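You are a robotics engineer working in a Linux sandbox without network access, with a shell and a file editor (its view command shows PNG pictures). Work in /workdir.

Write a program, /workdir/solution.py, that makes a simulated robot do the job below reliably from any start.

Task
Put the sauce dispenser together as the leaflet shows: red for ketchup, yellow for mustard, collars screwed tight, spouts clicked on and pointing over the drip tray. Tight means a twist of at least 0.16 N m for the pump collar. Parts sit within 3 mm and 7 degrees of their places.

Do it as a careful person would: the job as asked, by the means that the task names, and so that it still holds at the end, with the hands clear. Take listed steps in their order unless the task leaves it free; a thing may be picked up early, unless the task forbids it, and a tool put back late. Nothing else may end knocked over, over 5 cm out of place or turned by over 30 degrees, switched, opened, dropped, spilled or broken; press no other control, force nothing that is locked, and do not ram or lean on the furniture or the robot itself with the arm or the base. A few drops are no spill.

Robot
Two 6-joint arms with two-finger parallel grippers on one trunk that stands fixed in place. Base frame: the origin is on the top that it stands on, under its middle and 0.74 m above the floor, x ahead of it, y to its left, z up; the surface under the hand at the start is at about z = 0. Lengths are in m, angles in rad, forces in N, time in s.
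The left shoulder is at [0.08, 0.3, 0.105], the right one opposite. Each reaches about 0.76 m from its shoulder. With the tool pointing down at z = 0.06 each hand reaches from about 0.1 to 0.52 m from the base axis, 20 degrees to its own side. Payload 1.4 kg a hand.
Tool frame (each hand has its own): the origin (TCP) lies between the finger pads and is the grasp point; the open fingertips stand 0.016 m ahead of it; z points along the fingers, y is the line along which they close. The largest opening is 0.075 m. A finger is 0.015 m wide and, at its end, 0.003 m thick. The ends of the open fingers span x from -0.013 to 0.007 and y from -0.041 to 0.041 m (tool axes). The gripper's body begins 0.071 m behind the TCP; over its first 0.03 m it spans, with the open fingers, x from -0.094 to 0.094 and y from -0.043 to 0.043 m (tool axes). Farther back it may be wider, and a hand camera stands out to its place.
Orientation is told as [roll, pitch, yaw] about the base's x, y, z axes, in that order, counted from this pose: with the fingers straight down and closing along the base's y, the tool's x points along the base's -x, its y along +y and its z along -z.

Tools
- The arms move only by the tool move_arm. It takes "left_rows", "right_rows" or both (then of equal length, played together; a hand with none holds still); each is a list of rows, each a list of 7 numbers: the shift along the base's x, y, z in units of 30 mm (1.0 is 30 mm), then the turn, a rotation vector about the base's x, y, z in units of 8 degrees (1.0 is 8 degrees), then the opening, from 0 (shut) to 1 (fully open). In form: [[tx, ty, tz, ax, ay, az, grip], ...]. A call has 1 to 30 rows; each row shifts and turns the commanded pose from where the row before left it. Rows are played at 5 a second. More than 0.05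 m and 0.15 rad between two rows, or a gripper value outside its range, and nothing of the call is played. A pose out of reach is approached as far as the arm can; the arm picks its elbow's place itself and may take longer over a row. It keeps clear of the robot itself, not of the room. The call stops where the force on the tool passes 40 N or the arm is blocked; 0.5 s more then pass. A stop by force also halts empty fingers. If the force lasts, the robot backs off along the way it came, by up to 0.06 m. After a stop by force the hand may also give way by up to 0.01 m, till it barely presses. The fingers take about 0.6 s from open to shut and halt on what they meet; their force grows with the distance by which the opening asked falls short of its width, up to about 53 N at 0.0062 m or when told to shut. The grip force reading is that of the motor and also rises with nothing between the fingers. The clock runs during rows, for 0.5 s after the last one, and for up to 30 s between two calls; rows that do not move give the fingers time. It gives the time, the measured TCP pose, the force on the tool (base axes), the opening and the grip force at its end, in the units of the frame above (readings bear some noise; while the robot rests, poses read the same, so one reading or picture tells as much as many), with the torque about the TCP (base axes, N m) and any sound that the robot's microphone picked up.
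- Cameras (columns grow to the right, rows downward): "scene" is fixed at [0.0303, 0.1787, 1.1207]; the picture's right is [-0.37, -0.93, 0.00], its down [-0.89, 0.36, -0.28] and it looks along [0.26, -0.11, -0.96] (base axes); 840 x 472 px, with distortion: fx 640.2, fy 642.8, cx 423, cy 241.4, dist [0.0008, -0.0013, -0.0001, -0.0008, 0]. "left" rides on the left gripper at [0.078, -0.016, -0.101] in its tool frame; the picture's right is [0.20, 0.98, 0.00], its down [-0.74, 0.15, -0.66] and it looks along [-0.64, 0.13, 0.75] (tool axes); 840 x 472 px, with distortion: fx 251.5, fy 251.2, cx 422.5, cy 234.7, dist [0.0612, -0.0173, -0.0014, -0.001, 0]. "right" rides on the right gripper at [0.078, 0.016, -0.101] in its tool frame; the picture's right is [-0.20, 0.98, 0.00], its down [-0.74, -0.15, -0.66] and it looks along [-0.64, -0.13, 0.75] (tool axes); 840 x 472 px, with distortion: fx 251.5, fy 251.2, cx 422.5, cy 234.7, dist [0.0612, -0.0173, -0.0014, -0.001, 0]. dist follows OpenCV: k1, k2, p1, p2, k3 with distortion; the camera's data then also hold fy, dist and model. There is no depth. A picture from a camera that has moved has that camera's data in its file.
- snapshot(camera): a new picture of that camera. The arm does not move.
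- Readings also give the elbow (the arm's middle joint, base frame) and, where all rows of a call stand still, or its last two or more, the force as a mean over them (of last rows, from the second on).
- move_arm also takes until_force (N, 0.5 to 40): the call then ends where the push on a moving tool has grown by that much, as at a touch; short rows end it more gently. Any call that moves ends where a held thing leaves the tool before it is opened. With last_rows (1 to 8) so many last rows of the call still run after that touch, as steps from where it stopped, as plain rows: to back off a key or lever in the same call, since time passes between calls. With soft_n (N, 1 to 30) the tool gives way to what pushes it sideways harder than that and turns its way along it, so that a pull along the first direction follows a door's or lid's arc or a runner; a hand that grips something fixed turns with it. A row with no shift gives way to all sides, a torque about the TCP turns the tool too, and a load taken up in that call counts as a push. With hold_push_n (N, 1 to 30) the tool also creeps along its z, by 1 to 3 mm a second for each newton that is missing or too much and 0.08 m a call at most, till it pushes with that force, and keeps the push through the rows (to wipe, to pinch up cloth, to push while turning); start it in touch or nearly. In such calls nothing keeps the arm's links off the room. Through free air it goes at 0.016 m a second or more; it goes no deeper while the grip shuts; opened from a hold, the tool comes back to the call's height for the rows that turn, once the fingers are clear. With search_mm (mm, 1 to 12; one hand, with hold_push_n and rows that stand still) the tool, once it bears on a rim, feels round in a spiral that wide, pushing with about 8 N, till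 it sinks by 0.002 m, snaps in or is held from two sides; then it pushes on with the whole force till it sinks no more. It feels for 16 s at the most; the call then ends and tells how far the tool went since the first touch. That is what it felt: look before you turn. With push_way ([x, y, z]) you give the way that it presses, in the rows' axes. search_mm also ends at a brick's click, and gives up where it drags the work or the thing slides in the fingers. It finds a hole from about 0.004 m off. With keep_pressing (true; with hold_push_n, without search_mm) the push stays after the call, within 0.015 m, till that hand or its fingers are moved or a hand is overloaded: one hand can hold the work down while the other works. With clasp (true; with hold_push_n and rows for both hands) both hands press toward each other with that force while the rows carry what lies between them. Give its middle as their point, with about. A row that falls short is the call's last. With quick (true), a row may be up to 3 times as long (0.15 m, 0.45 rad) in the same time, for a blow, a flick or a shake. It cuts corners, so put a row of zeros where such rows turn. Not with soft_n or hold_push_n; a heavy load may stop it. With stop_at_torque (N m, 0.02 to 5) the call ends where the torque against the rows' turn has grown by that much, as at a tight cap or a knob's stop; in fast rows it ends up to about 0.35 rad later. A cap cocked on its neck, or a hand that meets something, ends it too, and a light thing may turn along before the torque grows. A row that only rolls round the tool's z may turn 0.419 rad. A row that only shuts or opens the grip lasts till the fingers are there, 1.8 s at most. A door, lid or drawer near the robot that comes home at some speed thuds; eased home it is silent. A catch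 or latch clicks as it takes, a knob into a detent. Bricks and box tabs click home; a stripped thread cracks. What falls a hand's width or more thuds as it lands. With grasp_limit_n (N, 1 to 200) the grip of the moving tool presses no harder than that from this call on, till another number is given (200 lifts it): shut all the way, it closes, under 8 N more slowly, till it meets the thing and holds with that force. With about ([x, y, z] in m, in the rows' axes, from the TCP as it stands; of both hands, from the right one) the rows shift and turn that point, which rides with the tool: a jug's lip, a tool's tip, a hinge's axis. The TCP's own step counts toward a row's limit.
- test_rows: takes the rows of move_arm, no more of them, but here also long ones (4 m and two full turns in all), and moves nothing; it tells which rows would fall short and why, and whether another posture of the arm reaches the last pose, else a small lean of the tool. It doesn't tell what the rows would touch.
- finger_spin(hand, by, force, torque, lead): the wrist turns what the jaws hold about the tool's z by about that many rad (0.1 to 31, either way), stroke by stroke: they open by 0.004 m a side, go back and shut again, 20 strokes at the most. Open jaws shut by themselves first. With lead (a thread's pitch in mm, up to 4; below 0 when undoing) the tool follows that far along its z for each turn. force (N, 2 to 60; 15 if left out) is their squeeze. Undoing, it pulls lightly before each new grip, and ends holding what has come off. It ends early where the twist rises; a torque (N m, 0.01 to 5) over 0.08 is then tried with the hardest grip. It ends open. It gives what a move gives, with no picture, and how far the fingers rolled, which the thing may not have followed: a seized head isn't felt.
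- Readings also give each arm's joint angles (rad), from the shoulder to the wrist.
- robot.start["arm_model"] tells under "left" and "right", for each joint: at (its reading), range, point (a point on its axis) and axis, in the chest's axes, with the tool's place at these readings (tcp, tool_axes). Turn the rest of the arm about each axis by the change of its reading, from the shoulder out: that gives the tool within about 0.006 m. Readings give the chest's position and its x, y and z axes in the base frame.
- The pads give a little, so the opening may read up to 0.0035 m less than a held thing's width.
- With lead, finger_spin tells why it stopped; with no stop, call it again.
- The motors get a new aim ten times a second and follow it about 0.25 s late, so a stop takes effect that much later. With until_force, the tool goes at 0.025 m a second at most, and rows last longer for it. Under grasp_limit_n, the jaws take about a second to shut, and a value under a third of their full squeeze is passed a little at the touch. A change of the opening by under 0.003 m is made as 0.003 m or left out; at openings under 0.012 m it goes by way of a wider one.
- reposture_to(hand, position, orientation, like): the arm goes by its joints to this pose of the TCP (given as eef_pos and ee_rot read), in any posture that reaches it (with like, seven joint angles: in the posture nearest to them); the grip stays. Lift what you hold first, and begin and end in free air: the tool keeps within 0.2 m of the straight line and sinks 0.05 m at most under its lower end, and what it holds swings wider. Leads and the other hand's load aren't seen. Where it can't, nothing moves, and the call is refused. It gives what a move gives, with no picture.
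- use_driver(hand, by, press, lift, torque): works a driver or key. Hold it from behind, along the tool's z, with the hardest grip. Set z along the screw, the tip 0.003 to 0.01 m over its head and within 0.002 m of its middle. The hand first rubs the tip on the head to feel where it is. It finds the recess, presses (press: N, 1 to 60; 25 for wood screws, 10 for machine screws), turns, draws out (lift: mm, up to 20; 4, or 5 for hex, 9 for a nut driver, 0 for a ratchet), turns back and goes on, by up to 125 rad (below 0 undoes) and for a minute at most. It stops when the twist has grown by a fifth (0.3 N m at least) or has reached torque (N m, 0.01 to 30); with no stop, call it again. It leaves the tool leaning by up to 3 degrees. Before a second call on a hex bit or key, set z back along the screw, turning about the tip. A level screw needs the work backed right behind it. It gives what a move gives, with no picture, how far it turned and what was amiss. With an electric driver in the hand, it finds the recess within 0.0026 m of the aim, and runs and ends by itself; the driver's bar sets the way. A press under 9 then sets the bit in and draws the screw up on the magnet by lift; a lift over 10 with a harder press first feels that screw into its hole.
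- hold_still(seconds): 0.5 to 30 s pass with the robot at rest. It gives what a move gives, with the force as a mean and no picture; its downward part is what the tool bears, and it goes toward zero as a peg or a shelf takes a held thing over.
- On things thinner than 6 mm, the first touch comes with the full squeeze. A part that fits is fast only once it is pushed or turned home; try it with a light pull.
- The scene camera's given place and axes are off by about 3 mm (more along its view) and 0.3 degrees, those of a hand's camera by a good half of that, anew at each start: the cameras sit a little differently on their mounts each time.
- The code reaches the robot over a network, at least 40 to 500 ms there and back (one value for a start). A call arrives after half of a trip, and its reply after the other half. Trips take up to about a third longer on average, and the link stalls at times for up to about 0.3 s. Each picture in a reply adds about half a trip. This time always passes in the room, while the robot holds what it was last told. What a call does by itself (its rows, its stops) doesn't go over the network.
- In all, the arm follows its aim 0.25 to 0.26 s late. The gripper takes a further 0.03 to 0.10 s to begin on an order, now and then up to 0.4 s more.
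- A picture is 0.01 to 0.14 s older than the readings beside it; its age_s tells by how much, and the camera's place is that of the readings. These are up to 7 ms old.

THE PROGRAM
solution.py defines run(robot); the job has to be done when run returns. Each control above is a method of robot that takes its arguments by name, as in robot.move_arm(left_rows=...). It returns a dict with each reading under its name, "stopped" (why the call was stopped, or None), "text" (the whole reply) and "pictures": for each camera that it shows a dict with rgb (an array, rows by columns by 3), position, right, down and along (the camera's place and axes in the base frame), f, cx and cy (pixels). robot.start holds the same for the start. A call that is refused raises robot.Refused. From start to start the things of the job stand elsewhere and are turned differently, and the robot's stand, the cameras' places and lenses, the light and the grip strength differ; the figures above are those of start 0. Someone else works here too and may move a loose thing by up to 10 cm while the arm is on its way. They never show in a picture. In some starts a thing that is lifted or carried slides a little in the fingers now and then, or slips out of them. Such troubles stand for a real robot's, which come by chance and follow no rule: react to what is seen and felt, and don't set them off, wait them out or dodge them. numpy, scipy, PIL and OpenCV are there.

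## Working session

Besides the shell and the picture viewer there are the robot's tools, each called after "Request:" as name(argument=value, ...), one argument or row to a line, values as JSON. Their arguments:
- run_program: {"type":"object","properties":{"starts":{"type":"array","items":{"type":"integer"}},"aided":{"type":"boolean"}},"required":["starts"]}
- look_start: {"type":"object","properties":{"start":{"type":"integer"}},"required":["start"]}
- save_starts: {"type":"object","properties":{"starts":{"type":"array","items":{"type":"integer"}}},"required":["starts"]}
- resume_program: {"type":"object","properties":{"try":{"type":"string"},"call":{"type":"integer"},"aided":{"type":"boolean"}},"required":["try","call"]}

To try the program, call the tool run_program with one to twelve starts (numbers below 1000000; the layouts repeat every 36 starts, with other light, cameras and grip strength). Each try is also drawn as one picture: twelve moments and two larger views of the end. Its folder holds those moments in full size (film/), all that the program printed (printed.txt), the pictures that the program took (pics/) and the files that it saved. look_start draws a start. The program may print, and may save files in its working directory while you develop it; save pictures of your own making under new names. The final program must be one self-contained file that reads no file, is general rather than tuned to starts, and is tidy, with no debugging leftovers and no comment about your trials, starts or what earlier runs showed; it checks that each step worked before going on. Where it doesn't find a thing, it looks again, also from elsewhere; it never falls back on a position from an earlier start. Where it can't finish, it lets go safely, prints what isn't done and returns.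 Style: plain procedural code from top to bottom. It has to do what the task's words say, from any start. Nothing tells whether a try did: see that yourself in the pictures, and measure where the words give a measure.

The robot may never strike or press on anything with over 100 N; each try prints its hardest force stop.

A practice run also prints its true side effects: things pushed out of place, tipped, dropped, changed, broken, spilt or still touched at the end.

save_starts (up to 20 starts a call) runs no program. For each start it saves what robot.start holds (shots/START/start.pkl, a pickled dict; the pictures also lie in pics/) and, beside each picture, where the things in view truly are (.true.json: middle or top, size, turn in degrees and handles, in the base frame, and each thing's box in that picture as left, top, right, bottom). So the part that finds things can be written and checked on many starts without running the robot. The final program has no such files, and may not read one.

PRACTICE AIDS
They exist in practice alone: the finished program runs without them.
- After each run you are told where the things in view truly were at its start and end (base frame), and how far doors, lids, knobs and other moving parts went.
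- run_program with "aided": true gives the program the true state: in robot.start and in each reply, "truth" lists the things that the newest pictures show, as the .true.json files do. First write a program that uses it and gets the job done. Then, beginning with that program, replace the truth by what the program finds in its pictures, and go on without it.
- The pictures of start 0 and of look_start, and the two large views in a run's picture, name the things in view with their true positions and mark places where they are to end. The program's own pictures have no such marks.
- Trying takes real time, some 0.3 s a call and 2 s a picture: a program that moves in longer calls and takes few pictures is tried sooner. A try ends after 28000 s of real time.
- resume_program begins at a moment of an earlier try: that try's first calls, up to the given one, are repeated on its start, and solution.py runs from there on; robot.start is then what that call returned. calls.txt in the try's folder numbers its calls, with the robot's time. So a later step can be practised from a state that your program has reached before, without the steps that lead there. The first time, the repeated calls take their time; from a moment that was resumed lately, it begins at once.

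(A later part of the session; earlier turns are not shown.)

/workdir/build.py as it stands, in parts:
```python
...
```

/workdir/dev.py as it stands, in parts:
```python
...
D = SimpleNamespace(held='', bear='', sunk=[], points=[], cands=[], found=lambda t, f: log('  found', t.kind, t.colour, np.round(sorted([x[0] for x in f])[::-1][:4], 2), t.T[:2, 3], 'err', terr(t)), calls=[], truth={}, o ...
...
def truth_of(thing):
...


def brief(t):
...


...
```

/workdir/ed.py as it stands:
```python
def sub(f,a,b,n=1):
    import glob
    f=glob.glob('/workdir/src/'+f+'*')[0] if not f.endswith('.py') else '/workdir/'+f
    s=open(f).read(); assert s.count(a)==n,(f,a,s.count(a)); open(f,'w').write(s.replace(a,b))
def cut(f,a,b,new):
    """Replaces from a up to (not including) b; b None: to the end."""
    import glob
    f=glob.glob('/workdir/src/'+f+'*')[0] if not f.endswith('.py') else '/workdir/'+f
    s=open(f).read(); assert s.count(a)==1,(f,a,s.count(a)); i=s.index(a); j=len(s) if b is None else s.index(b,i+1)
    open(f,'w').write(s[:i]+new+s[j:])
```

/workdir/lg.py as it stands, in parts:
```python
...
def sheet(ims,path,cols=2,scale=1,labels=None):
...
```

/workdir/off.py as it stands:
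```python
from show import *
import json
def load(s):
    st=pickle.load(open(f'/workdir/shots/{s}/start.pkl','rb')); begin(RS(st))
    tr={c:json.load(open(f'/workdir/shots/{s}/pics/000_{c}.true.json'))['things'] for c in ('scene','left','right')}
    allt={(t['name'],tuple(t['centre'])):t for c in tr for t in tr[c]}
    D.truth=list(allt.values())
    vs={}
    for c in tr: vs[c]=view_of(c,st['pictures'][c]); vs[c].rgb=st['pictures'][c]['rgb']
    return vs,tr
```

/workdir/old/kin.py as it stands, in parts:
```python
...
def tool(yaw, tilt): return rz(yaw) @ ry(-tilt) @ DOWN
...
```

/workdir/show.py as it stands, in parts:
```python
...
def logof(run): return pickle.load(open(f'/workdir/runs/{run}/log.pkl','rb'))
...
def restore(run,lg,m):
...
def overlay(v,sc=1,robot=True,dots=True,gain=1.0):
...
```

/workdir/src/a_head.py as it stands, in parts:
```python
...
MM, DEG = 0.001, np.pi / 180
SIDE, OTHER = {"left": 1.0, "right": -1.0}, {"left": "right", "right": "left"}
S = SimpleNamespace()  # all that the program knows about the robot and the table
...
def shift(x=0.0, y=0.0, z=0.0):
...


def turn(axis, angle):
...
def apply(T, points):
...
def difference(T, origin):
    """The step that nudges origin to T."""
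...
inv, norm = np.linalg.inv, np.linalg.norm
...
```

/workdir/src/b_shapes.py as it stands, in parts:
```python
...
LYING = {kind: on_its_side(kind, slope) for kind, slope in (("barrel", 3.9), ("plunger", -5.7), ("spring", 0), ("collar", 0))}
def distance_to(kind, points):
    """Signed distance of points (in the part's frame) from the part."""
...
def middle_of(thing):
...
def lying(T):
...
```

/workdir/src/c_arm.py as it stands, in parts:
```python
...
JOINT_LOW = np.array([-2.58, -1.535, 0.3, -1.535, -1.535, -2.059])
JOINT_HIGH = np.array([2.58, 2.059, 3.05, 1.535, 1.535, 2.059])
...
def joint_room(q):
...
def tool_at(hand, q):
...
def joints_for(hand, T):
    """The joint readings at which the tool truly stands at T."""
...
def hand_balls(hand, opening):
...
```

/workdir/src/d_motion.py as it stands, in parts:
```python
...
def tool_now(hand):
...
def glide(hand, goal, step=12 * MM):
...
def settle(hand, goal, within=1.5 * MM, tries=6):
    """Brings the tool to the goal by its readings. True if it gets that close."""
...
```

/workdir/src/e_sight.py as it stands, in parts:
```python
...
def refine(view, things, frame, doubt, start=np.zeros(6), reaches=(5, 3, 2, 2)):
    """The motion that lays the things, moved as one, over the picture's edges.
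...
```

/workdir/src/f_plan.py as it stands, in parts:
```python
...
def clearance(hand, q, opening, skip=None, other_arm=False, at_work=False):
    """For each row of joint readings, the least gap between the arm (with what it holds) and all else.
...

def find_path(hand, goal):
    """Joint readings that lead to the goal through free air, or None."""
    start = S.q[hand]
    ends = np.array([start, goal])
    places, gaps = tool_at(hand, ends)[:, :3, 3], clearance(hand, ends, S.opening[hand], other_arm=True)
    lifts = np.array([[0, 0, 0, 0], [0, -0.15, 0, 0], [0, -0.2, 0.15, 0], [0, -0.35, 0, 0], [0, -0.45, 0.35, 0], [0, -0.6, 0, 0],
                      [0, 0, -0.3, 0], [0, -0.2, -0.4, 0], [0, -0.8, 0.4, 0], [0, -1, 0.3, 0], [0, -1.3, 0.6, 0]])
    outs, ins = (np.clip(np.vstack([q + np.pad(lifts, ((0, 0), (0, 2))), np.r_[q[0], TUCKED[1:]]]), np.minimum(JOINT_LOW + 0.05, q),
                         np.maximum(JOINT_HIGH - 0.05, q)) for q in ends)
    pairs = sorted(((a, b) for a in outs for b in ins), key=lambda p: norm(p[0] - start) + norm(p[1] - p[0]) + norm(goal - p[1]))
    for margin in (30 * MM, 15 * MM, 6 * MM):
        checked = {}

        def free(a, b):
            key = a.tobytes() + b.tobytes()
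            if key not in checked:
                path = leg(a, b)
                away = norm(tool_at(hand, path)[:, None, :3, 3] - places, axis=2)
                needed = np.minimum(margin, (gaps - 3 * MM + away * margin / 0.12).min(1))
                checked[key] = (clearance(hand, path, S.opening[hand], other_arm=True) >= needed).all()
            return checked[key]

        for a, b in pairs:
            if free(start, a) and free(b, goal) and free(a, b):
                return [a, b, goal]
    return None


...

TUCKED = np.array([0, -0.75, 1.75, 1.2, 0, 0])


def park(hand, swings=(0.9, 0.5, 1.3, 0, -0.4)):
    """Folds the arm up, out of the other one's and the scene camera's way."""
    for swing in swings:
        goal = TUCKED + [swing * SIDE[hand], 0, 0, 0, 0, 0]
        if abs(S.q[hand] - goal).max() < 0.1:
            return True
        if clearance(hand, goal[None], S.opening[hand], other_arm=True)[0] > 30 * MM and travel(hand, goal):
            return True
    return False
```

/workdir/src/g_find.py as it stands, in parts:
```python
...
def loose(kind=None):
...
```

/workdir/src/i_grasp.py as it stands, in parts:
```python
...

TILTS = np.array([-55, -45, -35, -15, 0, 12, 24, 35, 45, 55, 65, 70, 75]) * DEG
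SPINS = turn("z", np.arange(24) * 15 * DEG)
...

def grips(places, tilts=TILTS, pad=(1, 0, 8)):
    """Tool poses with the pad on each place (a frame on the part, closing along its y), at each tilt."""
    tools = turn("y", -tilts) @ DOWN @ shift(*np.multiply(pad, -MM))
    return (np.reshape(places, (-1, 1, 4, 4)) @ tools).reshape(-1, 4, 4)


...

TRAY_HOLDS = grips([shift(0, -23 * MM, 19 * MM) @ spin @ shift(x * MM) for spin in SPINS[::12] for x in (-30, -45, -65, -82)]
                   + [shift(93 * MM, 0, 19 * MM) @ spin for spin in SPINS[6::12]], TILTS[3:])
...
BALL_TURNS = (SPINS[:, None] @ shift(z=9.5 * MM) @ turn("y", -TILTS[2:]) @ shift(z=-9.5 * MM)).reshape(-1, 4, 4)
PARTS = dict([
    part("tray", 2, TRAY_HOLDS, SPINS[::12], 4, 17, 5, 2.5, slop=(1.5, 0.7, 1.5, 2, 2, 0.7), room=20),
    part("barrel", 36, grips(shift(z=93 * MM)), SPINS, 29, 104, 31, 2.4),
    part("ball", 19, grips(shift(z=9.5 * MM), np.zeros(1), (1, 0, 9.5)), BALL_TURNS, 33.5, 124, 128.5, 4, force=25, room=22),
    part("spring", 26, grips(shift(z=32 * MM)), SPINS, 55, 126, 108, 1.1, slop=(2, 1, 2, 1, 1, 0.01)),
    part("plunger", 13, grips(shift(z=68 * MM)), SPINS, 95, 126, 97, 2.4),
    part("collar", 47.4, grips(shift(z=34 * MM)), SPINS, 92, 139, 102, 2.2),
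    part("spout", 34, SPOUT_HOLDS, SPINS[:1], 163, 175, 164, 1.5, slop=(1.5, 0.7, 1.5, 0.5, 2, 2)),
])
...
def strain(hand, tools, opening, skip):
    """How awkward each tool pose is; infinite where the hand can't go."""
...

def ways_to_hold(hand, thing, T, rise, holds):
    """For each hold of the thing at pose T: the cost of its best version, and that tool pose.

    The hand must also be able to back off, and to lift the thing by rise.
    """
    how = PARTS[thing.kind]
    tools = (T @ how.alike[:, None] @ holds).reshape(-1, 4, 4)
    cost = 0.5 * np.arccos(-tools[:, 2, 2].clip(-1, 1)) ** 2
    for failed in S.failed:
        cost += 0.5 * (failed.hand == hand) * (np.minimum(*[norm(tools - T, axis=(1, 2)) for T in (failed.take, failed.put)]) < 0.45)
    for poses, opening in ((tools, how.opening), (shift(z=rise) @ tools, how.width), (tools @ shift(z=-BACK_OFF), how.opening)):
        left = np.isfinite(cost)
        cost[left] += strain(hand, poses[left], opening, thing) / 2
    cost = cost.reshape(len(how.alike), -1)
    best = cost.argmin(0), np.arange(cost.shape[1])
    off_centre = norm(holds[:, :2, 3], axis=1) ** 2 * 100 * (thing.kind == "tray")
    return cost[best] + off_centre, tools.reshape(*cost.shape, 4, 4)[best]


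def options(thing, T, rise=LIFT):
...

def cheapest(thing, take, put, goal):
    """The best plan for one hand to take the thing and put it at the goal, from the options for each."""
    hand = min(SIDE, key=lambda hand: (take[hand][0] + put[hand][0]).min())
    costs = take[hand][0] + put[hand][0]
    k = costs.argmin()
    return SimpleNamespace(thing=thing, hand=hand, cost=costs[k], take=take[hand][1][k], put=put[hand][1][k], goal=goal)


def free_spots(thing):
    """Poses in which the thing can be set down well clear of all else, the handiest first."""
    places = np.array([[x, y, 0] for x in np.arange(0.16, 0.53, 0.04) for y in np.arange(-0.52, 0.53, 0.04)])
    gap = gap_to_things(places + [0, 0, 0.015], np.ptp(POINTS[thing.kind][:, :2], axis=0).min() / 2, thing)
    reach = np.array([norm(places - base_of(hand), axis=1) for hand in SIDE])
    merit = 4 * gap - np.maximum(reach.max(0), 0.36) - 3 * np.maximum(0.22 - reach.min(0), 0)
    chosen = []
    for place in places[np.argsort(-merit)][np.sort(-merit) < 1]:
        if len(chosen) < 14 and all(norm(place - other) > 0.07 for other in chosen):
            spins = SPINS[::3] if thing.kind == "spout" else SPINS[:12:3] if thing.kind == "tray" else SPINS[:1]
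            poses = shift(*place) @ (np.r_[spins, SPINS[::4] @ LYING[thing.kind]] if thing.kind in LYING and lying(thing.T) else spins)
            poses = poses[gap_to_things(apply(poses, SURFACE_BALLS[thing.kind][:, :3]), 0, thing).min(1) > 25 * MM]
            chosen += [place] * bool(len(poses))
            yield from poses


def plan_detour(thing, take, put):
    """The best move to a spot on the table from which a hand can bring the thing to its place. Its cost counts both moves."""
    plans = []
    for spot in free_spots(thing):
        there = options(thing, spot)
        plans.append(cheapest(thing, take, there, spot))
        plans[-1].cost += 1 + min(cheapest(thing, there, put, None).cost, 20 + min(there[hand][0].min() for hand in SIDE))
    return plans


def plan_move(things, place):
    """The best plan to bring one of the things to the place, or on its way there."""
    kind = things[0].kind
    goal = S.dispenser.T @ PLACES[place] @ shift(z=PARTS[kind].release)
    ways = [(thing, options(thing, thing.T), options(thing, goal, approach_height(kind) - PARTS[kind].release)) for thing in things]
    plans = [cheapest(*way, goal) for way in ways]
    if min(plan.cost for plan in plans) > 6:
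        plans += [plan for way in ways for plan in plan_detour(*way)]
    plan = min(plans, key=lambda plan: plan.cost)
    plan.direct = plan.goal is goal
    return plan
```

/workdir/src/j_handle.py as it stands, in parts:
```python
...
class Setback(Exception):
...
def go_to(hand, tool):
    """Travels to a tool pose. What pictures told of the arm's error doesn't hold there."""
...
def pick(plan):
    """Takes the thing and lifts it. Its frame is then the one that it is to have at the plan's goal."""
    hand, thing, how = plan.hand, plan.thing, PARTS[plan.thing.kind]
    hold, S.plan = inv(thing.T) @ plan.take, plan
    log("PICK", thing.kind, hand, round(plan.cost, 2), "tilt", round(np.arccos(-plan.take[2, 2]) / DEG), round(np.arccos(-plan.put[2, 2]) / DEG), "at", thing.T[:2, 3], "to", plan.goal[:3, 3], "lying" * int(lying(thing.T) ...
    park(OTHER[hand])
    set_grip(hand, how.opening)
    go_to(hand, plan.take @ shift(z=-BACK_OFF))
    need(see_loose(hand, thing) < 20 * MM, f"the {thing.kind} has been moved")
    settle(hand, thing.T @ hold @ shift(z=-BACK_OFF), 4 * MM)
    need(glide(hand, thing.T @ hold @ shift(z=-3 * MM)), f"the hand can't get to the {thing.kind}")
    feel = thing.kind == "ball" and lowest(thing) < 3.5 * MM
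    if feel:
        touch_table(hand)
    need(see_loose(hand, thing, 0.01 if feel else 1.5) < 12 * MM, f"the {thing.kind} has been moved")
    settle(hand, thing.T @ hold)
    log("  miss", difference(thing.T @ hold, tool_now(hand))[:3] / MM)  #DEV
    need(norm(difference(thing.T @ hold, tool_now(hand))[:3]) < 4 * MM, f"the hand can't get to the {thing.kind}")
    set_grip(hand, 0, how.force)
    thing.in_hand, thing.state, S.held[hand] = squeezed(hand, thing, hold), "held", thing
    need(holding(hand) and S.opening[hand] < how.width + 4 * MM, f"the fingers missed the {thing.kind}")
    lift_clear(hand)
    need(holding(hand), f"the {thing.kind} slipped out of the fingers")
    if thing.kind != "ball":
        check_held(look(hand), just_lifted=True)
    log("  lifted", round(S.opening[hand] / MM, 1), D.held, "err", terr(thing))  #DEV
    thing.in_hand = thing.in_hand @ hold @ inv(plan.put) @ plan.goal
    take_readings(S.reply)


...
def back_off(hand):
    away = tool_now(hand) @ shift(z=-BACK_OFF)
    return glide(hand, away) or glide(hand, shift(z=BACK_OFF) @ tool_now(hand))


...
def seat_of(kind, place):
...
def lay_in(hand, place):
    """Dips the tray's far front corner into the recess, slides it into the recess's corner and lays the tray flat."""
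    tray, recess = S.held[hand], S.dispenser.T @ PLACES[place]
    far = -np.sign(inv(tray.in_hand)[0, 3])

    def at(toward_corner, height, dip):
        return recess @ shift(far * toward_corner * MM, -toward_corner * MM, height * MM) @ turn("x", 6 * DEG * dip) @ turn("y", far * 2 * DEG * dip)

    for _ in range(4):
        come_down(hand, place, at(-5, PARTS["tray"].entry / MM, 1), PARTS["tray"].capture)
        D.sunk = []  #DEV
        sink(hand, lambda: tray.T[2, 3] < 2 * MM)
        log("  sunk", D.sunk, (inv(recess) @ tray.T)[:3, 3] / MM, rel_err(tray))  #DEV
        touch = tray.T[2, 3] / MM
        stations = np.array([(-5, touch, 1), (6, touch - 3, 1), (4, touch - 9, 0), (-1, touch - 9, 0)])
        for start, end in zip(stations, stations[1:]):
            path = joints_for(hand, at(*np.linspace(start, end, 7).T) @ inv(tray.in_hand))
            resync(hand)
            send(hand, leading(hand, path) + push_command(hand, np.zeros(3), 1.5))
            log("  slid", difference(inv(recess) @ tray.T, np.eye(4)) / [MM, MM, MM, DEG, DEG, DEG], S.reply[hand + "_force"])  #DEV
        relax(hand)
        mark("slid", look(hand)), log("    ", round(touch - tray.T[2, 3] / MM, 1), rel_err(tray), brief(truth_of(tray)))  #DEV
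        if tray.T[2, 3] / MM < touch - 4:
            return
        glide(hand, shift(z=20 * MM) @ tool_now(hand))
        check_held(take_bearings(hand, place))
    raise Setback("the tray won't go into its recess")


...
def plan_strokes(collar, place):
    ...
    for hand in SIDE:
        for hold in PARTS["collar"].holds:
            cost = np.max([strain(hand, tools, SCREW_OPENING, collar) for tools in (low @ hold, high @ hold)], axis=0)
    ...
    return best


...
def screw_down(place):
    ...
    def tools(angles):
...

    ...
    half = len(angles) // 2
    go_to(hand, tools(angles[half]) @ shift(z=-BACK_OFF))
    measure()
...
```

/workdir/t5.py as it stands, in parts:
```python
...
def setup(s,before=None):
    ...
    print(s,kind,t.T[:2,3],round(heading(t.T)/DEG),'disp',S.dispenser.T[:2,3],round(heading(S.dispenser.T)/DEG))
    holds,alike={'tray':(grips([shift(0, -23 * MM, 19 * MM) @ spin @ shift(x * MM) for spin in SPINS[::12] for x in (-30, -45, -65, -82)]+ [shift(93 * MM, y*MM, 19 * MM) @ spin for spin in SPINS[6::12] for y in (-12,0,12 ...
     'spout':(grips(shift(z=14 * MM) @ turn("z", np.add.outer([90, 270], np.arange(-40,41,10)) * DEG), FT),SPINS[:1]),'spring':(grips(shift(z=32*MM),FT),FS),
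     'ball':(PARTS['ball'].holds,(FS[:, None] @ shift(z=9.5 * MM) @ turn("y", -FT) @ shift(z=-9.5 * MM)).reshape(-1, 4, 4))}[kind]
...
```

```bash
cd /workdir && cp -r src old/src_022 && cat > e.py <<'EOF'
from ed import *
cut('i','TILTS = np.array','def grips',
'''TILTS = np.arange(-57, 76, 3) * DEG
BACK_OFF, LIFT = 45 * MM, 35 * MM


def spins(step, first=0, end=360):
    return turn("z", np.arange(first, end, step) * DEG)


''')
cut('i','TRAY_HOLDS =','PARTS = dict',
'''ROUND = spins(6)
TRAY_HOLDS = grips([shift(0, -23 * MM, 19 * MM) @ spin @ shift(x * MM) for spin in spins(180) for x in (-30, -45, -60, -75)]
                   + [shift(93 * MM, 0, 19 * MM) @ spin for spin in spins(180, 90)], TILTS[TILTS > -16 * DEG])
SPOUT_HOLDS = grips(shift(z=14 * MM) @ spins(180, 90)[:, None] @ spins(10, -40, 41), TILTS[TILTS > -37 * DEG])
SPOUT_HOLDS = SPOUT_HOLDS[distance_to("spout", apply(SPOUT_HOLDS, hand_balls("left", 36 * MM)[:, :3])).min(1) > 1.5 * MM]
BALL_TURNS = (ROUND[:, None] @ shift(z=9.5 * MM) @ turn("y", -TILTS[TILTS > -37 * DEG]) @ shift(z=-9.5 * MM)).reshape(-1, 4, 4)
''')
sub('i','TRAY_HOLDS, SPINS[::12]','TRAY_HOLDS, spins(180)')
sub('i','SPOUT_HOLDS, SPINS[:1]','SPOUT_HOLDS, spins(360)')
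sub('i',', SPINS, ',', ROUND, ',4)
sub('i','''def ways_to_hold(''','''def stand_offs(hand, tools, opening, skip):
    """For each tool pose, where the hand best waits before closing in (back along its fingers, or above), and the strain there."""
    back, above = tools @ shift(z=-BACK_OFF), shift(z=BACK_OFF) @ tools
    costs = strain(hand, back, opening, skip), strain(hand, above, opening, skip) + 0.5
    return np.where((costs[0] <= costs[1])[:, None, None], back, above), np.minimum(*costs)


def stand_off(hand, tool, skip=None):
    return stand_offs(hand, tool[None], S.opening[hand], skip)[0][0]


def ways_to_hold(''')
sub('i','''    for poses, opening in ((tools, how.opening), (shift(z=rise) @ tools, how.width), (tools @ shift(z=-BACK_OFF), how.opening)):
        left = np.isfinite(cost)
        cost[left] += strain(hand, poses[left], opening, thing) / 2
''','''    cost += strain(hand, tools, how.opening, thing) / 2
    can = np.isfinite(cost)
    cost[can] += (strain(hand, shift(z=rise) @ tools[can], how.width, thing) + stand_offs(hand, tools[can], how.opening, thing)[1]) / 2
''')
sub('i','''            spins = SPINS[::3] if thing.kind == "spout" else SPINS[:12:3] if thing.kind == "tray" else SPINS[:1]
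            poses = shift(*place) @ (np.r_[spins, SPINS[::4] @ LYING[thing.kind]] if thing.kind in LYING and lying(thing.T) else spins)
''','''            poses = spins(45, 0, {"spout": 360, "tray": 180}.get(thing.kind, 1))
            poses = shift(*place) @ (np.r_[poses, spins(60) @ LYING[thing.kind]] if thing.kind in LYING and lying(thing.T) else poses)
''')
sub('i','''def plan_move(''','''def plan_clearing(thing):
    """Moves that set aside a part which keeps the hands from the thing."""
    plans, everything = [], S.things
    for other in loose():
        if other.kind in PARTS and 0 < norm(middle_of(other) - middle_of(thing)) < 0.28:
            S.things = [t for t in everything if t is not other]
            freed = easiest(options(thing, thing.T))
            S.things = everything
            if freed < easiest(options(thing, thing.T)) - 2:
                take = options(other, other.T)
                for spot in free_spots(other):
                    if norm(spot[:3, 3] - thing.T[:3, 3]) > 0.25:
                        plans.append(cheapest(other, take, options(other, spot), spot))
                        plans[-1].cost += 3 + freed
    return plans


def plan_move(''')
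sub('i','''def cheapest(''','''def easiest(ways):
    return min(ways[hand][0].min() for hand in SIDE)


def cheapest(''')
sub('i','20 + min(there[hand][0].min() for hand in SIDE))','20 + easiest(there))')
sub('i','''        plans += [plan for way in ways for plan in plan_detour(*way)]
''','''        plans += [plan for way in ways if np.isfinite(easiest(way[1])) for plan in plan_detour(*way)]
        plans += [plan for thing, take, _ in ways if easiest(take) > 4 for plan in plan_clearing(thing)]
''')
sub('j','''    go_to(hand, plan.take @ shift(z=-BACK_OFF))
''','''    away = inv(plan.take) @ stand_off(hand, plan.take, thing)
    go_to(hand, plan.take @ away)
''')
sub('j','settle(hand, thing.T @ hold @ shift(z=-BACK_OFF), 4 * MM)','settle(hand, thing.T @ hold @ away, 4 * MM)')
sub('j','thing.T @ hold @ shift(z=-3 * MM))','thing.T @ hold @ shift(*away[:3, 3] / 15))')
sub('j','''    away = tool_now(hand) @ shift(z=-BACK_OFF)
    return glide(hand, away) or''','''    return glide(hand, stand_off(hand, tool_now(hand))) or''')
sub('j','go_to(hand, tools(angles[half]) @ shift(z=-BACK_OFF))','go_to(hand, stand_off(hand, tools(angles[half]), collar))')
sub('j','for hold in PARTS["collar"].holds:','for hold in PARTS["collar"].holds[::2]:')
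cut('f','def find_path','    pairs = sorted',
'''TUCKED = np.array([0, -0.75, 1.75, 1.2, 0, 0])
JOINT_LIFTS = np.pad([[0, 0], [-0.15, 0], [-0.2, 0.15], [-0.35, 0], [-0.45, 0.35], [-0.6, 0], [0, -0.3], [-0.2, -0.4], [-0.8, 0.4],
                      [-1, 0.3], [-1.3, 0.6]], ((0, 0), (1, 3)))
TOOL_LIFTS = shift(*np.array([[0, 0, 60], [0, 0, 130], [30, 0, 120], [-30, 0, 120], [0, 30, 120], [0, -30, 120]]).T * MM)


def ways_out(hand, q):
    """Joint readings that may lie in freer air than q."""
    lifted = joints_for(hand, TOOL_LIFTS @ tool_at(hand, q))
    return np.clip(np.vstack([q + JOINT_LIFTS, lifted[joint_room(lifted) > 0], np.r_[q[0], TUCKED[1:]]]),
                   np.minimum(JOINT_LOW + 0.05, q), np.maximum(JOINT_HIGH - 0.05, q))


def find_path(hand, goal):
    """Joint readings that lead to the goal through free air, or None."""
    start = S.q[hand]
    ends = np.array([start, goal])
    places, gaps = tool_at(hand, ends)[:, :3, 3], clearance(hand, ends, S.opening[hand], other_arm=True)
    outs, ins = ways_out(hand, start), ways_out(hand, goal)
''')
sub('f','''TUCKED = np.array([0, -0.75, 1.75, 1.2, 0, 0])


def park''','def park')
sub('f','(30 * MM, 15 * MM, 6 * MM)','(30 * MM, 15 * MM, 6 * MM, 2 * MM)')
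EOF
python3 e.py && grep -n "SPINS" src/* ; python3 build.py dev; sed -i 's/SPINS\[::12\]/spins(180)/g; s/SPINS\[6::12\]/spins(180,90)/; s/SPINS\[:1\]/spins(360)/' t5.py
cat > t2.py <<'EOF'
"""Plan feasibility for all layouts, from the true places."""
from t5 import *
import time
for s in [int(a) for a in sys.argv[1:]] or range(36):
    setup(s,'tray'); out=[]; t0=time.time()
    for kind in PARTS:
        for t,place in zip([t for t in S.things if t.kind==kind],['front'] if kind=='tray' else ['red','yellow']):
            p=plan_move([t],place)
            if p.cost>4 or not p.direct: out.append(f"{kind}@{t.T[0,3]:.2f},{t.T[1,3]:.2f} {p.cost:.1f} {'' if p.direct else 'via' if p.thing is t else 'clear '+p.thing.kind}")
        S.things=[t for t in S.things if t.kind!=kind]
    print(s,round(time.time()-t0),*out,sep='; ',flush=True)
EOF
(python3 t2.py 7 25 12 17 5 3 0 1 2 > v/a.txt &  python3 t2.py 13 14 19 20 22 27 33 35 > v/b.txt; wait); cat v/a.txt v/b.txt
```

```text
2247 lines
7; 15; tray@0.78,0.31 8.8 clear barrel; spout@0.46,0.48 4.0 via
25; 12; tray@0.78,0.19 5.7 ; spout@0.47,0.01 4.0 via
12; 5; tray@0.61,0.25 4.8 ; collar@0.83,0.36 inf 
17; 10; spout@0.52,-0.10 3.7 via
5; 4
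3; 11; tray@0.70,0.24 6.3 via; spout@0.34,-0.32 3.0 via
0; 4
1; 4
2; 4
13; 12; spout@0.31,-0.07 3.0 via
14; 10; spout@0.57,0.45 3.6 via
19; 12; spout@0.58,-0.17 3.6 via
20; 4
22; 5
27; 10; spout@0.22,-0.09 3.6 via
33; 9; spout@-0.11,0.08 4.4 ; spout@0.46,0.04 3.7 via
35; 4
```

```bash
cd /workdir && cat > t.py <<'EOF'
from cp import *
D.out=open('/dev/null','w')
import glob
for d in sorted(glob.glob('runs/02[12]_*')):
    run=os.path.basename(d); lg=logof(run)
    for m in lg['views']:
        if m['tag']!='seated': continue
        v=restore(run,lg,m); t=[t for t in S.things if t.kind=='tray'][0]
        if t.state!='loose': break
        seat=S.dispenser.T@seat_of('tray','front'); res=[]
        for T in [np.eye(4), shift(0,-2*MM,3.7*MM)@turn('x',-7*DEG), shift(0,2*MM,3.7*MM)@turn('x',7*DEG), shift(2*MM,0,2.6*MM)@turn('y',-1.5*DEG), shift(-2*MM,0,2.6*MM)@turn('y',1.5*DEG), shift(z=5*MM)]:
            t.T=seat@T; M,match=refine(v,[t],t.T,[1,1,.4,.7,.3,.7]); res.append(match)
        t.T=seat; M,match=refine(v,[t],t.T,[1.5,1.5,3,6,2,2],reaches=(7,4,2,2)); 
        print(run,m['n'],np.round(res,2),round(match,2),(difference(inv(seat)@M@seat,np.eye(4))/[MM,MM,MM,DEG,DEG,DEG]).round(1),brief(truth_of(t))[1:4])
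EOF
python3 t.py
```

```text
021_start1 73 [0.73 0.43 0.55 0.42 0.74 0.52] 0.57 [-1.   0.  -0.2  3.   0.8 -1.3] ([0.205, -0.1, 0.015], 3.0, 0)
021_start10 61 [0.75 0.66 0.61 0.75 0.57 0.68] 0.72 [ 0.4  0.1  0.1 -0.4  0.9  0.3] ([0.3, 0.103, 0.015], -178.0, 0)
021_start21 66 [0.73 0.81 0.78 0.5  0.56 0.56] 0.8 [-0.1 -0.5  0.1 -2.8 -1.3 -0.1] ([0.265, 0.071, 0.018], 89.0, 9)
021_start5 88 [0.88 0.49 0.5  0.59 0.81 0.57] 0.91 [-0.3 -0.1 -0.4  0.6  0.4 -0. ] ([0.323, 0.014, 0.015], 91.0, 0)
021_start6 82 [0.74 0.55 0.59 0.79 0.63 0.36] 0.77 [ 0.3 -1.2  0.4 -0.1  0.1  0.3] ([0.241, 0.1, 0.015], -174.0, 0)
021_start8 74 [0.82 0.67 0.59 0.6  0.7  0.43] 0.8 [ 1.3 -0.9  0.1  0.1  0.5  0.1] ([0.289, 0.108, 0.015], 176.0, 0)
021_start9 114 [0.58 0.66 0.79 0.69 0.75 0.76] 0.65 [-0.7  0.7  1.2  0.8  1.  -0.1] ([0.354, 0.007, 0.015], 14.0, 0)
022_start1 89 [0.77 0.58 0.48 0.74 0.76 0.68] 0.78 [ 0.1 -0.3 -0.2 -0.4 -0.5  0.5] ([0.207, -0.102, 0.015], 4.0, 0)
022_start10 84 [0.65 0.81 0.73 0.8  0.76 0.74] 0.81 [ 0.5 -0.4  1.7  2.1  0.9  0.3] ([0.303, 0.104, 0.019], -178.0, 9)
022_start21 88 [0.81 0.59 0.76 0.8  0.82 0.65] 0.87 [ 0.2  0.2  0.4 -0.1  0.8  0.2] ([0.266, 0.069, 0.015], 89.0, 0)
022_start5 127 [0.89 0.4  0.59 0.48 0.59 0.5 ] 0.87 [ 0.7 -1.  -0.3  1.4  0.4 -0. ] ([0.322, 0.013, 0.015], 91.0, 0)
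022_start6 89 [0.74 0.71 0.75 0.86 0.77 0.73] 0.71 [ 0.1  0.3 -1.3 -2.1  0.4  0.3] ([0.242, 0.101, 0.015], -173.0, 0)
022_start8 97 [0.89 0.71 0.48 0.68 0.79 0.52] 0.77 [ 0.3 -0.3 -0.1  0.7 -0.2 -0.5] ([0.293, 0.107, 0.015], 176.0, 0)
022_start9 92 [0.77 0.67 0.5  0.69 0.88 0.64] 0.89 [ 0.7 -0.6 -0.7 -1.  -0.2 -0.1] ([0.356, 0.005, 0.015], 14.0, 0)
```

```bash
cd /workdir && cat > t.py <<'EOF'
from cp import *
D.out=open('/dev/null','w')
ims=[];lab=[]
for run,n in (('022_start10',84),('021_start21',66),('022_start21',88),('021_start9',114)):
    lg=logof(run); m=[m for m in lg['views'] if m['n']==n][-1]; v=restore(run,lg,m); t=[t for t in S.things if t.kind=='tray'][0]
    t.T=S.dispenser.T@seat_of('tray','front')
    ims.append(overlay(v,1,False,True,1.6)); lab.append(run)
sheet(ims,'v/a.png',2,1,lab)
EOF
python3 t.py
```

```text
(no output)
```

View /workdir/v/a.png

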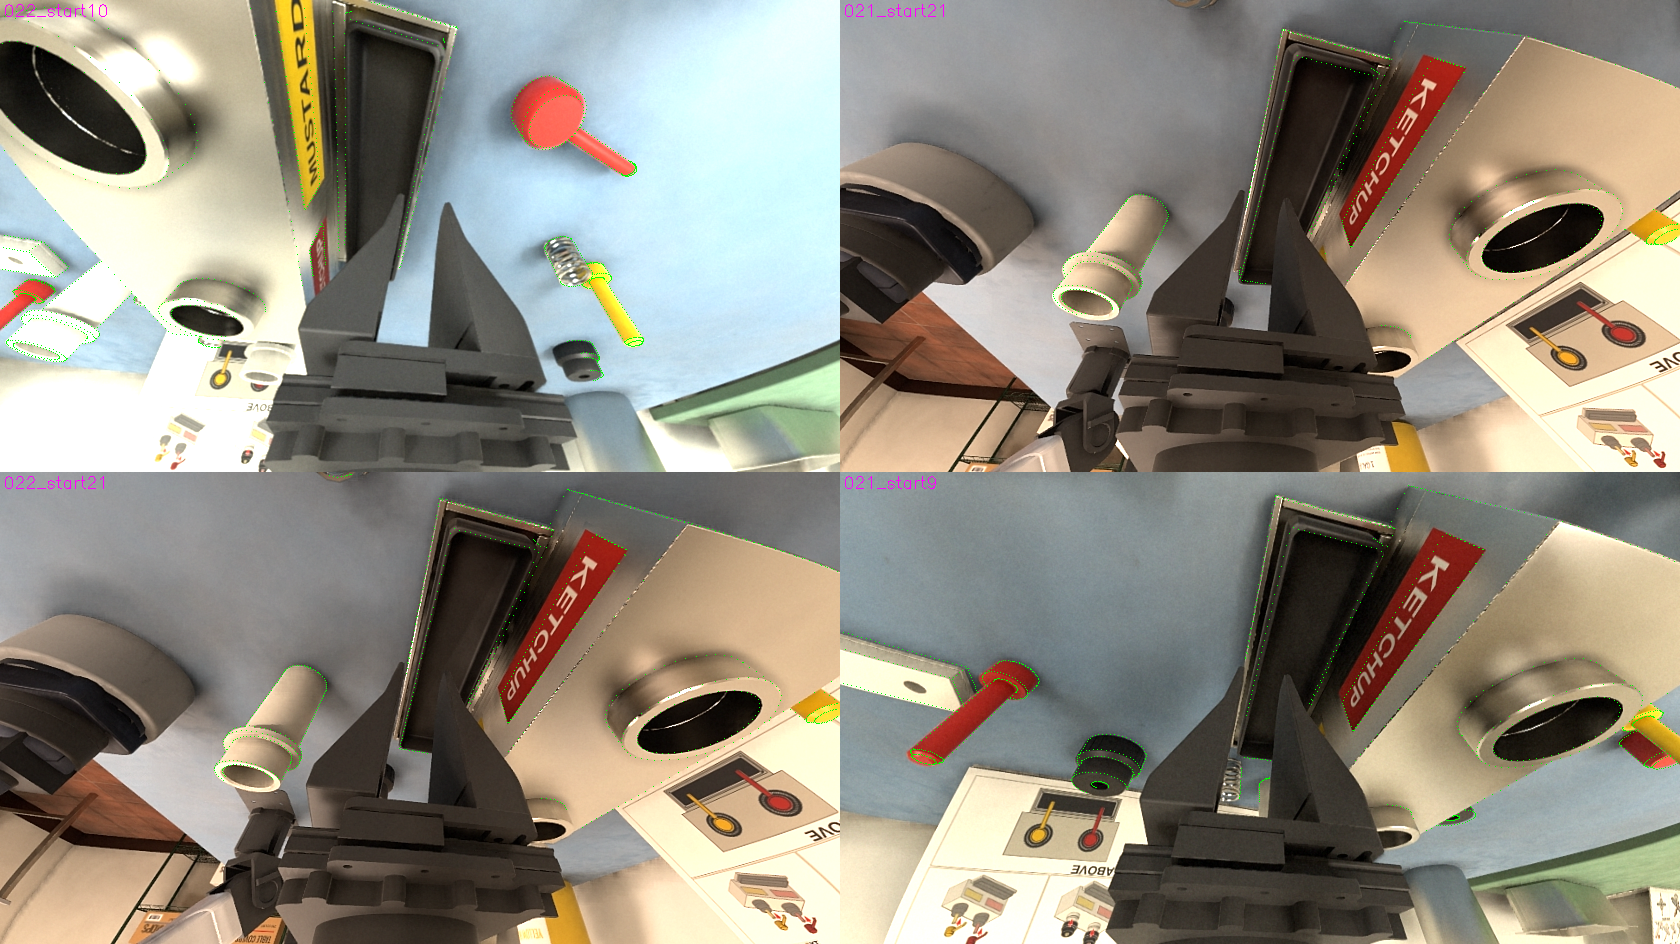

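```bash
cd /workdir && cat > e.py <<'EOF'
from ed import *
sub('j','if tray.T[2, 3] / MM < touch - 4:','if tray.T[2, 3] / MM < min(touch - 4, 7.5):')
EOF
python3 e.py && python3 build.py dev
```

```text
2247 lines
```

Request:
run_program(
  starts=[2,3,5,7,9,10,17,25],
  aided=true,
)

```text
start 2: the program ran to its end; ended at 1338 s after 995 calls; force stops 0; side effects: none; picture: runs/023_start2/film.png
truly, at the start (base frame, m): sauce dispenser middle [0.273, 0.333, 0.052], turned -92.0 degrees; drip tray middle [0.326, 0.67, 0.011], turned 89.0 degrees; pump barrel middle [0.428, 0.368, 0.049], turned 97.0 degrees; valve ball middle [0.385, -0.064, 0.01], turned 117.0 degrees; pump spring middle [0.29, 0.519, 0.02], turned -116.0 degrees; pump plunger middle [0.146, 0.418, 0.04], turned 174.0 degrees; pump barrel middle [0.47, -0.003, 0.049], turned -79.0 degrees; valve ball middle [0.28, 0.135, 0.01], turned -170.0 degrees; pump spring middle [0.402, 0.237, 0.02], turned 176.0 degrees; pump plunger middle [0.371, 0.514, 0.04], turned -26.0 degrees; pump collar middle [0.025, 0.561, 0.02], turned 24.0 degrees; pump spout middle [0.091, 0.704, 0.015], turned -69.0 degrees; pump collar middle [0.313, -0.066, 0.02], turned 34.0 degrees; pump spout middle [0.073, 0.146, 0.015], turned -114.0 degrees; leaflet middle [0.623, 0.328, 0.133], turned -90.0 degrees; yellow mustard refill middle [0.63, -0.3, 0.13], turned -85.0 degrees
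truly, at the end (base frame, m): sauce dispenser middle [0.273, 0.333, 0.052], turned -92.0 degrees; drip tray middle [0.221, 0.336, 0.015], turned -91.0 degrees; pump plunger middle [0.306, 0.392, 0.135], turned 113.0 degrees; pump plunger middle [0.303, 0.272, 0.135], turned -43.0 degrees; pump collar middle [0.306, 0.392, 0.112], turned -66.0 degrees; pump spout middle [0.271, 0.394, 0.178], turned -94.0 degrees; pump collar middle [0.303, 0.272, 0.112], turned 82.0 degrees; pump spout middle [0.267, 0.273, 0.178], turned -91.0 degrees
Setback: the tray won't go into its recess
Setback: the spring is no longer where it was
The dispenser is put together.

start 3: the program ran to its end; ended at 30 s after 18 calls; force stops 0; side effects: none; picture: runs/023_start3/film.png
truly, at the start (base frame, m): sauce dispenser middle [0.468, 0.114, 0.052], turned 135.0 degrees; drip tray middle [0.696, 0.244, 0.011], turned -137.0 degrees; pump barrel middle [0.61, 0.36, 0.049], turned 60.0 degrees; valve ball middle [0.276, -0.041, 0.01], turned 154.0 degrees; pump spring middle [0.376, 0.408, 0.02], turned 8.0 degrees; pump plunger middle [0.583, -0.019, 0.04], turned 33.0 degrees; pump barrel middle [0.242, 0.033, 0.049], turned 67.0 degrees; valve ball middle [0.441, -0.086, 0.01], turned -147.0 degrees; pump spring middle [0.367, 0.293, 0.02], turned -178.0 degrees; pump plunger middle [0.781, 0.179, 0.04], turned 106.0 degrees; pump collar middle [0.719, 0.394, 0.02], turned -127.0 degrees; pump spout middle [0.527, 0.309, 0.015], turned 69.0 degrees; pump collar middle [0.172, -0.11, 0.02], turned 6.0 degrees; pump spout middle [0.306, -0.327, 0.015], turned -79.0 degrees; ball rest middle [0.297, -0.17, 0.007], turned -135.0 degrees; yellow mustard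 refill middle [0.233, -0.587, 0.13], turned -130.0 degrees
truly, at the end (base frame, m): sauce dispenser middle [0.468, 0.114, 0.052], turned 135.0 degrees; drip tray middle [0.696, 0.244, 0.011], turned -137.0 degrees; pump barrel middle [0.61, 0.36, 0.049], turned 60.0 degrees; valve ball middle [0.276, -0.041, 0.01], turned 154.0 degrees; pump spring middle [0.376, 0.408, 0.02], turned 8.0 degrees; pump plunger middle [0.583, -0.019, 0.04], turned 33.0 degrees; pump barrel middle [0.242, 0.033, 0.049], turned 67.0 degrees; valve ball middle [0.441, -0.086, 0.01], turned -147.0 degrees; pump spring middle [0.367, 0.293, 0.02], turned -178.0 degrees; pump plunger middle [0.781, 0.179, 0.04], turned 106.0 degrees; pump collar middle [0.719, 0.394, 0.02], turned -127.0 degrees; pump spout middle [0.527, 0.309, 0.015], turned 69.0 degrees; pump collar middle [0.172, -0.11, 0.02], turned 6.0 degrees; pump spout middle [0.306, -0.327, 0.015], turned -79.0 degrees; yellow mustard refill middle [0.233, -0.587, 0.13], turned -130.0 degrees; ball rest middle [0.297, -0.17, 0.007], turned -135.0 degrees
Setback: the dispenser is nowhere to be seen
Not done: tray (front), barrel (red), barrel (yellow), ball (red), ball (yellow), spring (red), spring (yellow), plunger (red), plunger (yellow), collar (red), collar (yellow), spout (red), spout (yellow)

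start 5: the program ran to its end; ended at 1225 s after 896 calls; force stops 0; side effects: none; picture: runs/023_start5/film.png
truly, at the start (base frame, m): sauce dispenser middle [0.375, 0.015, 0.052], turned -89.0 degrees; drip tray middle [0.485, 0.363, 0.011], turned -168.0 degrees; pump barrel middle [0.249, 0.229, 0.049], turned -66.0 degrees; valve ball middle [0.475, -0.147, 0.01], turned -148.0 degrees; pump spring middle [0.481, 0.272, 0.02], turned -44.0 degrees; pump plunger middle [0.267, -0.263, 0.04], turned 170.0 degrees; pump barrel middle [0.38, -0.176, 0.049], turned 31.0 degrees; valve ball middle [0.527, 0.049, 0.01], turned -119.0 degrees; pump spring middle [0.252, -0.039, 0.02], turned -98.0 degrees; pump plunger middle [0.172, 0.153, 0.04], turned -47.0 degrees; pump collar middle [0.424, 0.198, 0.02], turned -176.0 degrees; pump spout middle [0.519, 0.131, 0.015], turned 2.0 degrees; pump collar middle [0.277, -0.397, 0.02], turned -173.0 degrees; pump spout middle [0.523, -0.033, 0.015], turned 0.0 degrees; ball rest middle [0.48, -0.26, 0.007], turned -90.0 degrees; leaflet middle [0.686, 0.05, 0.133], turned -86.0 degrees
truly, at the end (base frame, m): sauce dispenser middle [0.375, 0.015, 0.052], turned -89.0 degrees; drip tray middle [0.323, 0.013, 0.015], turned 92.0 degrees; pump plunger middle [0.405, 0.076, 0.135], turned -115.0 degrees; pump plunger middle [0.408, -0.044, 0.135], turned -91.0 degrees; pump collar middle [0.405, 0.076, 0.112], turned -162.0 degrees; pump spout middle [0.37, 0.075, 0.178], turned -88.0 degrees; pump collar middle [0.408, -0.044, 0.112], turned -111.0 degrees; pump spout middle [0.373, -0.046, 0.178], turned -88.0 degrees
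Setback: the ball is no longer where it was
Setback: the collar slipped out of the fingers
Setback: the collar is no longer where it was
The dispenser is put together.

start 7: the program ran to its end; ended at 748 s after 610 calls; force stops 1, the hardest at 40 N; side effects: none; picture: runs/023_start7/film.png
truly, at the start (base frame, m): sauce dispenser middle [0.333, 0.298, 0.052], turned 9.0 degrees; drip tray middle [0.779, 0.31, 0.011], turned -37.0 degrees; pump barrel middle [0.614, 0.352, 0.049], turned -150.0 degrees; valve ball middle [0.272, -0.183, 0.01], turned -46.0 degrees; pump spring middle [0.46, 0.172, 0.02], turned -87.0 degrees; pump plunger middle [0.554, 0.076, 0.04], turned -136.0 degrees; pump barrel middle [0.232, -0.246, 0.049], turned -28.0 degrees; valve ball middle [0.438, -0.054, 0.01], turned -57.0 degrees; pump spring middle [0.267, 0.066, 0.02], turned -13.0 degrees; pump plunger middle [0.559, 0.191, 0.04], turned 92.0 degrees; pump collar middle [0.631, 0.502, 0.02], turned 103.0 degrees; pump spout middle [0.437, 0.512, 0.015], turned -148.0 degrees; pump collar middle [0.469, 0.017, 0.02], turned 129.0 degrees; pump spout middle [0.149, -0.038, 0.015], turned -39.0 degrees; ball rest middle [0.297, -0.099, 0.007], turned -135.0 degrees; yellow mustard refill middle [0.233, -0.516, 0.13], turned -130.0 degrees
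truly, at the end (base frame, m): sauce dispenser middle [0.333, 0.298, 0.052], turned 9.0 degrees; drip tray middle [0.34, 0.246, 0.015], turned 9.0 degrees; pump barrel middle [0.268, 0.319, 0.078], turned -135.0 degrees; valve ball middle [0.276, -0.182, 0.01], turned -31.0 degrees; pump spring middle [0.46, 0.172, 0.02], turned -87.0 degrees; pump plunger middle [0.554, 0.076, 0.04], turned -136.0 degrees; pump barrel middle [0.238, 0.124, 0.049], turned -112.0 degrees; valve ball middle [0.438, -0.054, 0.01], turned -57.0 degrees; pump spring middle [0.267, 0.066, 0.02], turned -13.0 degrees; pump plunger middle [0.559, 0.191, 0.04], turned 92.0 degrees; pump collar middle [0.631, 0.502, 0.02], turned 103.0 degrees; pump spout middle [0.437, 0.512, 0.015], turned -148.0 degrees; pump collar middle [0.469, 0.017, 0.02], turned 129.0 degrees; pump spout middle [0.149, -0.038, 0.015], turned -39.0 degrees; yellow mustard refill middle [0.234, -0.517, 0.13], turned -130.0 degrees
Setback: the tray slipped out of the fingers
Setback: the tray is no longer where it was
Setback: the hand can't get to the tray
Setback: the tray won't go into its recess
Setback: the barrel is no longer where it was
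Setback: the barrel has been moved
Setback: the fingers missed the barrel
Setback: the barrel is no longer where it was
Setback: no free way for the arm
Setback: the barrel has been moved
Setback: the barrel jams
Setback: the barrel jams
Not done: barrel (yellow), ball (red), ball (yellow), spring (red), spring (yellow), plunger (red), plunger (yellow), collar (red), collar (yellow), spout (red), spout (yellow)

start 9: the program ran to its end; ended at 1624 s after 849 calls; force stops 0; side effects: none; picture: runs/023_start9/film.png
truly, at the start (base frame, m): sauce dispenser middle [0.344, 0.056, 0.052], turned 14.0 degrees; drip tray middle [0.566, 0.318, 0.011], turned -75.0 degrees; pump barrel middle [0.15, 0.141, 0.049], turned -152.0 degrees; valve ball middle [0.33, -0.265, 0.01], turned 40.0 degrees; pump spring middle [0.36, 0.223, 0.02], turned 6.0 degrees; pump plunger middle [0.45, -0.177, 0.04], turned -121.0 degrees; pump barrel middle [0.526, 0.085, 0.049], turned -111.0 degrees; valve ball middle [0.263, -0.237, 0.01], turned -92.0 degrees; pump spring middle [0.504, 0.019, 0.02], turned -3.0 degrees; pump plunger middle [0.266, 0.311, 0.04], turned 129.0 degrees; pump collar middle [0.441, 0.283, 0.02], turned 165.0 degrees; pump spout middle [0.274, 0.416, 0.015], turned -173.0 degrees; pump collar middle [0.531, -0.103, 0.02], turned 55.0 degrees; pump spout middle [0.281, -0.155, 0.015], turned 27.0 degrees; ball rest middle [0.48, -0.26, 0.007], turned -90.0 degrees; leaflet middle [0.699, -0.022, 0.133], turned -88.0 degrees
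truly, at the end (base frame, m): sauce dispenser middle [0.344, 0.056, 0.052], turned 14.0 degrees; drip tray middle [0.357, 0.005, 0.015], turned 14.0 degrees; pump plunger middle [0.278, 0.072, 0.135], turned -76.0 degrees; pump plunger middle [0.395, 0.1, 0.135], turned 54.0 degrees; pump collar middle [0.278, 0.072, 0.112], turned 124.0 degrees; pump spout middle [0.286, 0.038, 0.178], turned 14.0 degrees; pump collar middle [0.395, 0.101, 0.112], turned 89.0 degrees; pump spout middle [0.403, 0.066, 0.178], turned 14.0 degrees
Setback: the spout slipped out of the fingers
The dispenser is put together.

start 10: the program ran to its end; ended at 1401 s after 860 calls; force stops 0; side effects: none; picture: runs/023_start10/film.png
truly, at the start (base frame, m): sauce dispenser middle [0.303, 0.05, 0.052], turned -178.0 degrees; drip tray middle [0.519, 0.19, 0.011], turned -96.0 degrees; pump barrel middle [0.48, 0.028, 0.049], turned 20.0 degrees; valve ball middle [0.527, -0.142, 0.01], turned -170.0 degrees; pump spring middle [0.336, 0.281, 0.02], turned -175.0 degrees; pump plunger middle [0.548, -0.263, 0.04], turned 65.0 degrees; pump barrel middle [0.465, -0.131, 0.049], turned -110.0 degrees; valve ball middle [0.236, -0.185, 0.01], turned -29.0 degrees; pump spring middle [0.559, -0.069, 0.02], turned -20.0 degrees; pump plunger middle [0.36, 0.333, 0.04], turned 44.0 degrees; pump collar middle [0.533, 0.435, 0.02], turned 53.0 degrees; pump spout middle [0.236, 0.228, 0.015], turned 165.0 degrees; pump collar middle [0.367, -0.253, 0.02], turned -113.0 degrees; pump spout middle [0.406, -0.452, 0.015], turned 106.0 degrees; ball rest middle [0.48, -0.26, 0.007], turned -90.0 degrees; leaflet middle [0.702, 0.061, 0.133], turned -89.0 degrees
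truly, at the end (base frame, m): sauce dispenser middle [0.303, 0.05, 0.052], turned -178.0 degrees; drip tray middle [0.3, 0.103, 0.015], turned 1.0 degrees; pump plunger middle [0.364, 0.02, 0.135], turned 98.0 degrees; pump plunger middle [0.245, 0.017, 0.135], turned -21.0 degrees; pump collar middle [0.244, 0.017, 0.112], turned -23.0 degrees; pump spout middle [0.363, 0.055, 0.178], turned -177.0 degrees; pump collar middle [0.364, 0.02, 0.112], turned -62.0 degrees; pump spout middle [0.243, 0.052, 0.178], turned -178.0 degrees
Setback: the tray is no longer where it was
The dispenser is put together.

start 17: the program ran to its end; ended at 1632 s after 988 calls; force stops 0; side effects: none; picture: runs/023_start17/film.png
truly, at the start (base frame, m): sauce dispenser middle [0.359, 0.03, 0.052], turned -90.0 degrees; drip tray middle [0.541, 0.234, 0.011], turned -76.0 degrees; pump barrel middle [0.557, 0.474, 0.049], turned -1.0 degrees; valve ball middle [0.353, -0.146, 0.01], turned 11.0 degrees; pump spring middle [0.196, 0.329, 0.02], turned 39.0 degrees; pump plunger middle [0.553, -0.039, 0.04], turned 7.0 degrees; pump barrel middle [0.212, -0.075, 0.049], turned -37.0 degrees; valve ball middle [0.559, 0.049, 0.01], turned 53.0 degrees; pump spring middle [0.481, 0.028, 0.02], turned 9.0 degrees; pump plunger middle [0.402, 0.36, 0.04], turned -97.0 degrees; pump collar middle [0.323, 0.321, 0.02], turned -65.0 degrees; pump spout middle [0.233, 0.203, 0.015], turned -100.0 degrees; pump collar middle [0.179, -0.167, 0.02], turned 4.0 degrees; pump spout middle [0.538, -0.128, 0.015], turned 37.0 degrees; ball rest middle [0.48, -0.26, 0.007], turned -90.0 degrees; leaflet middle [0.709, 0.084, 0.133], turned -92.0 degrees
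truly, at the end (base frame, m): sauce dispenser middle [0.359, 0.03, 0.052], turned -90.0 degrees; drip tray middle [0.306, 0.028, 0.015], turned -90.0 degrees; pump plunger middle [0.39, 0.09, 0.135], turned 11.0 degrees; pump plunger middle [0.39, -0.029, 0.135], turned -151.0 degrees; pump collar middle [0.39, 0.09, 0.112], turned -118.0 degrees; pump spout middle [0.355, 0.09, 0.178], turned -89.0 degrees; pump collar middle [0.39, -0.03, 0.112], turned 39.0 degrees; pump spout middle [0.367, -0.001, 0.177], turned -140.0 degrees
Setback: the spring is no longer where it was
Setback: the spring is no longer where it was
Setback: the spring is no longer where it was
Setback: the spring is no longer where it was
Setback: no free way for the arm
Setback: the spout has been moved
The dispenser is put together.

start 25: the program ran to its end; ended at 1536 s after 977 calls; force stops 1, the hardest at 40 N; side effects: none; picture: runs/023_start25/film.png
truly, at the start (base frame, m): sauce dispenser middle [0.416, 0.121, 0.052], turned -135.0 degrees; drip tray middle [0.784, 0.19, 0.011], turned 162.0 degrees; pump barrel middle [0.604, 0.207, 0.049], turned -75.0 degrees; valve ball middle [0.247, -0.09, 0.01], turned -141.0 degrees; pump spring middle [0.395, 0.295, 0.02], turned 122.0 degrees; pump plunger middle [0.332, -0.07, 0.04], turned -131.0 degrees; pump barrel middle [0.184, -0.03, 0.049], turned -99.0 degrees; valve ball middle [0.379, -0.24, 0.01], turned 52.0 degrees; pump spring middle [0.174, -0.146, 0.02], turned -86.0 degrees; pump plunger middle [0.426, 0.434, 0.04], turned 14.0 degrees; pump collar middle [0.615, 0.411, 0.02], turned -2.0 degrees; pump spout middle [0.561, 0.033, 0.015], turned -129.0 degrees; pump collar middle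 [0.307, -0.276, 0.02], turned 23.0 degrees; pump spout middle [0.502, -0.011, 0.015], turned 54.0 degrees; ball rest middle [0.297, -0.17, 0.007], turned -135.0 degrees; leaflet middle [0.666, -0.126, 0.133], turned -134.0 degrees
truly, at the end (base frame, m): sauce dispenser middle [0.416, 0.121, 0.052], turned -135.0 degrees; drip tray middle [0.382, 0.158, 0.015], turned -135.0 degrees; pump plunger middle [0.481, 0.141, 0.135], turned -98.0 degrees; pump plunger middle [0.395, 0.057, 0.135], turned -42.0 degrees; pump collar middle [0.481, 0.141, 0.112], turned -37.0 degrees; pump spout middle [0.457, 0.167, 0.178], turned -137.0 degrees; pump collar middle [0.396, 0.057, 0.112], turned 85.0 degrees; pump spout middle [0.38, 0.09, 0.177], turned -156.0 degrees; yellow mustard refill middle [0.233, -0.587, 0.13], turned -130.0 degrees; ball rest middle [0.297, -0.17, 0.007], turned -135.0 degrees
Setback: the hand can't get to the tray
Setback: the hand can't get to the tray
Setback: the hand can't get to the spout
The dispenser is put together.
```

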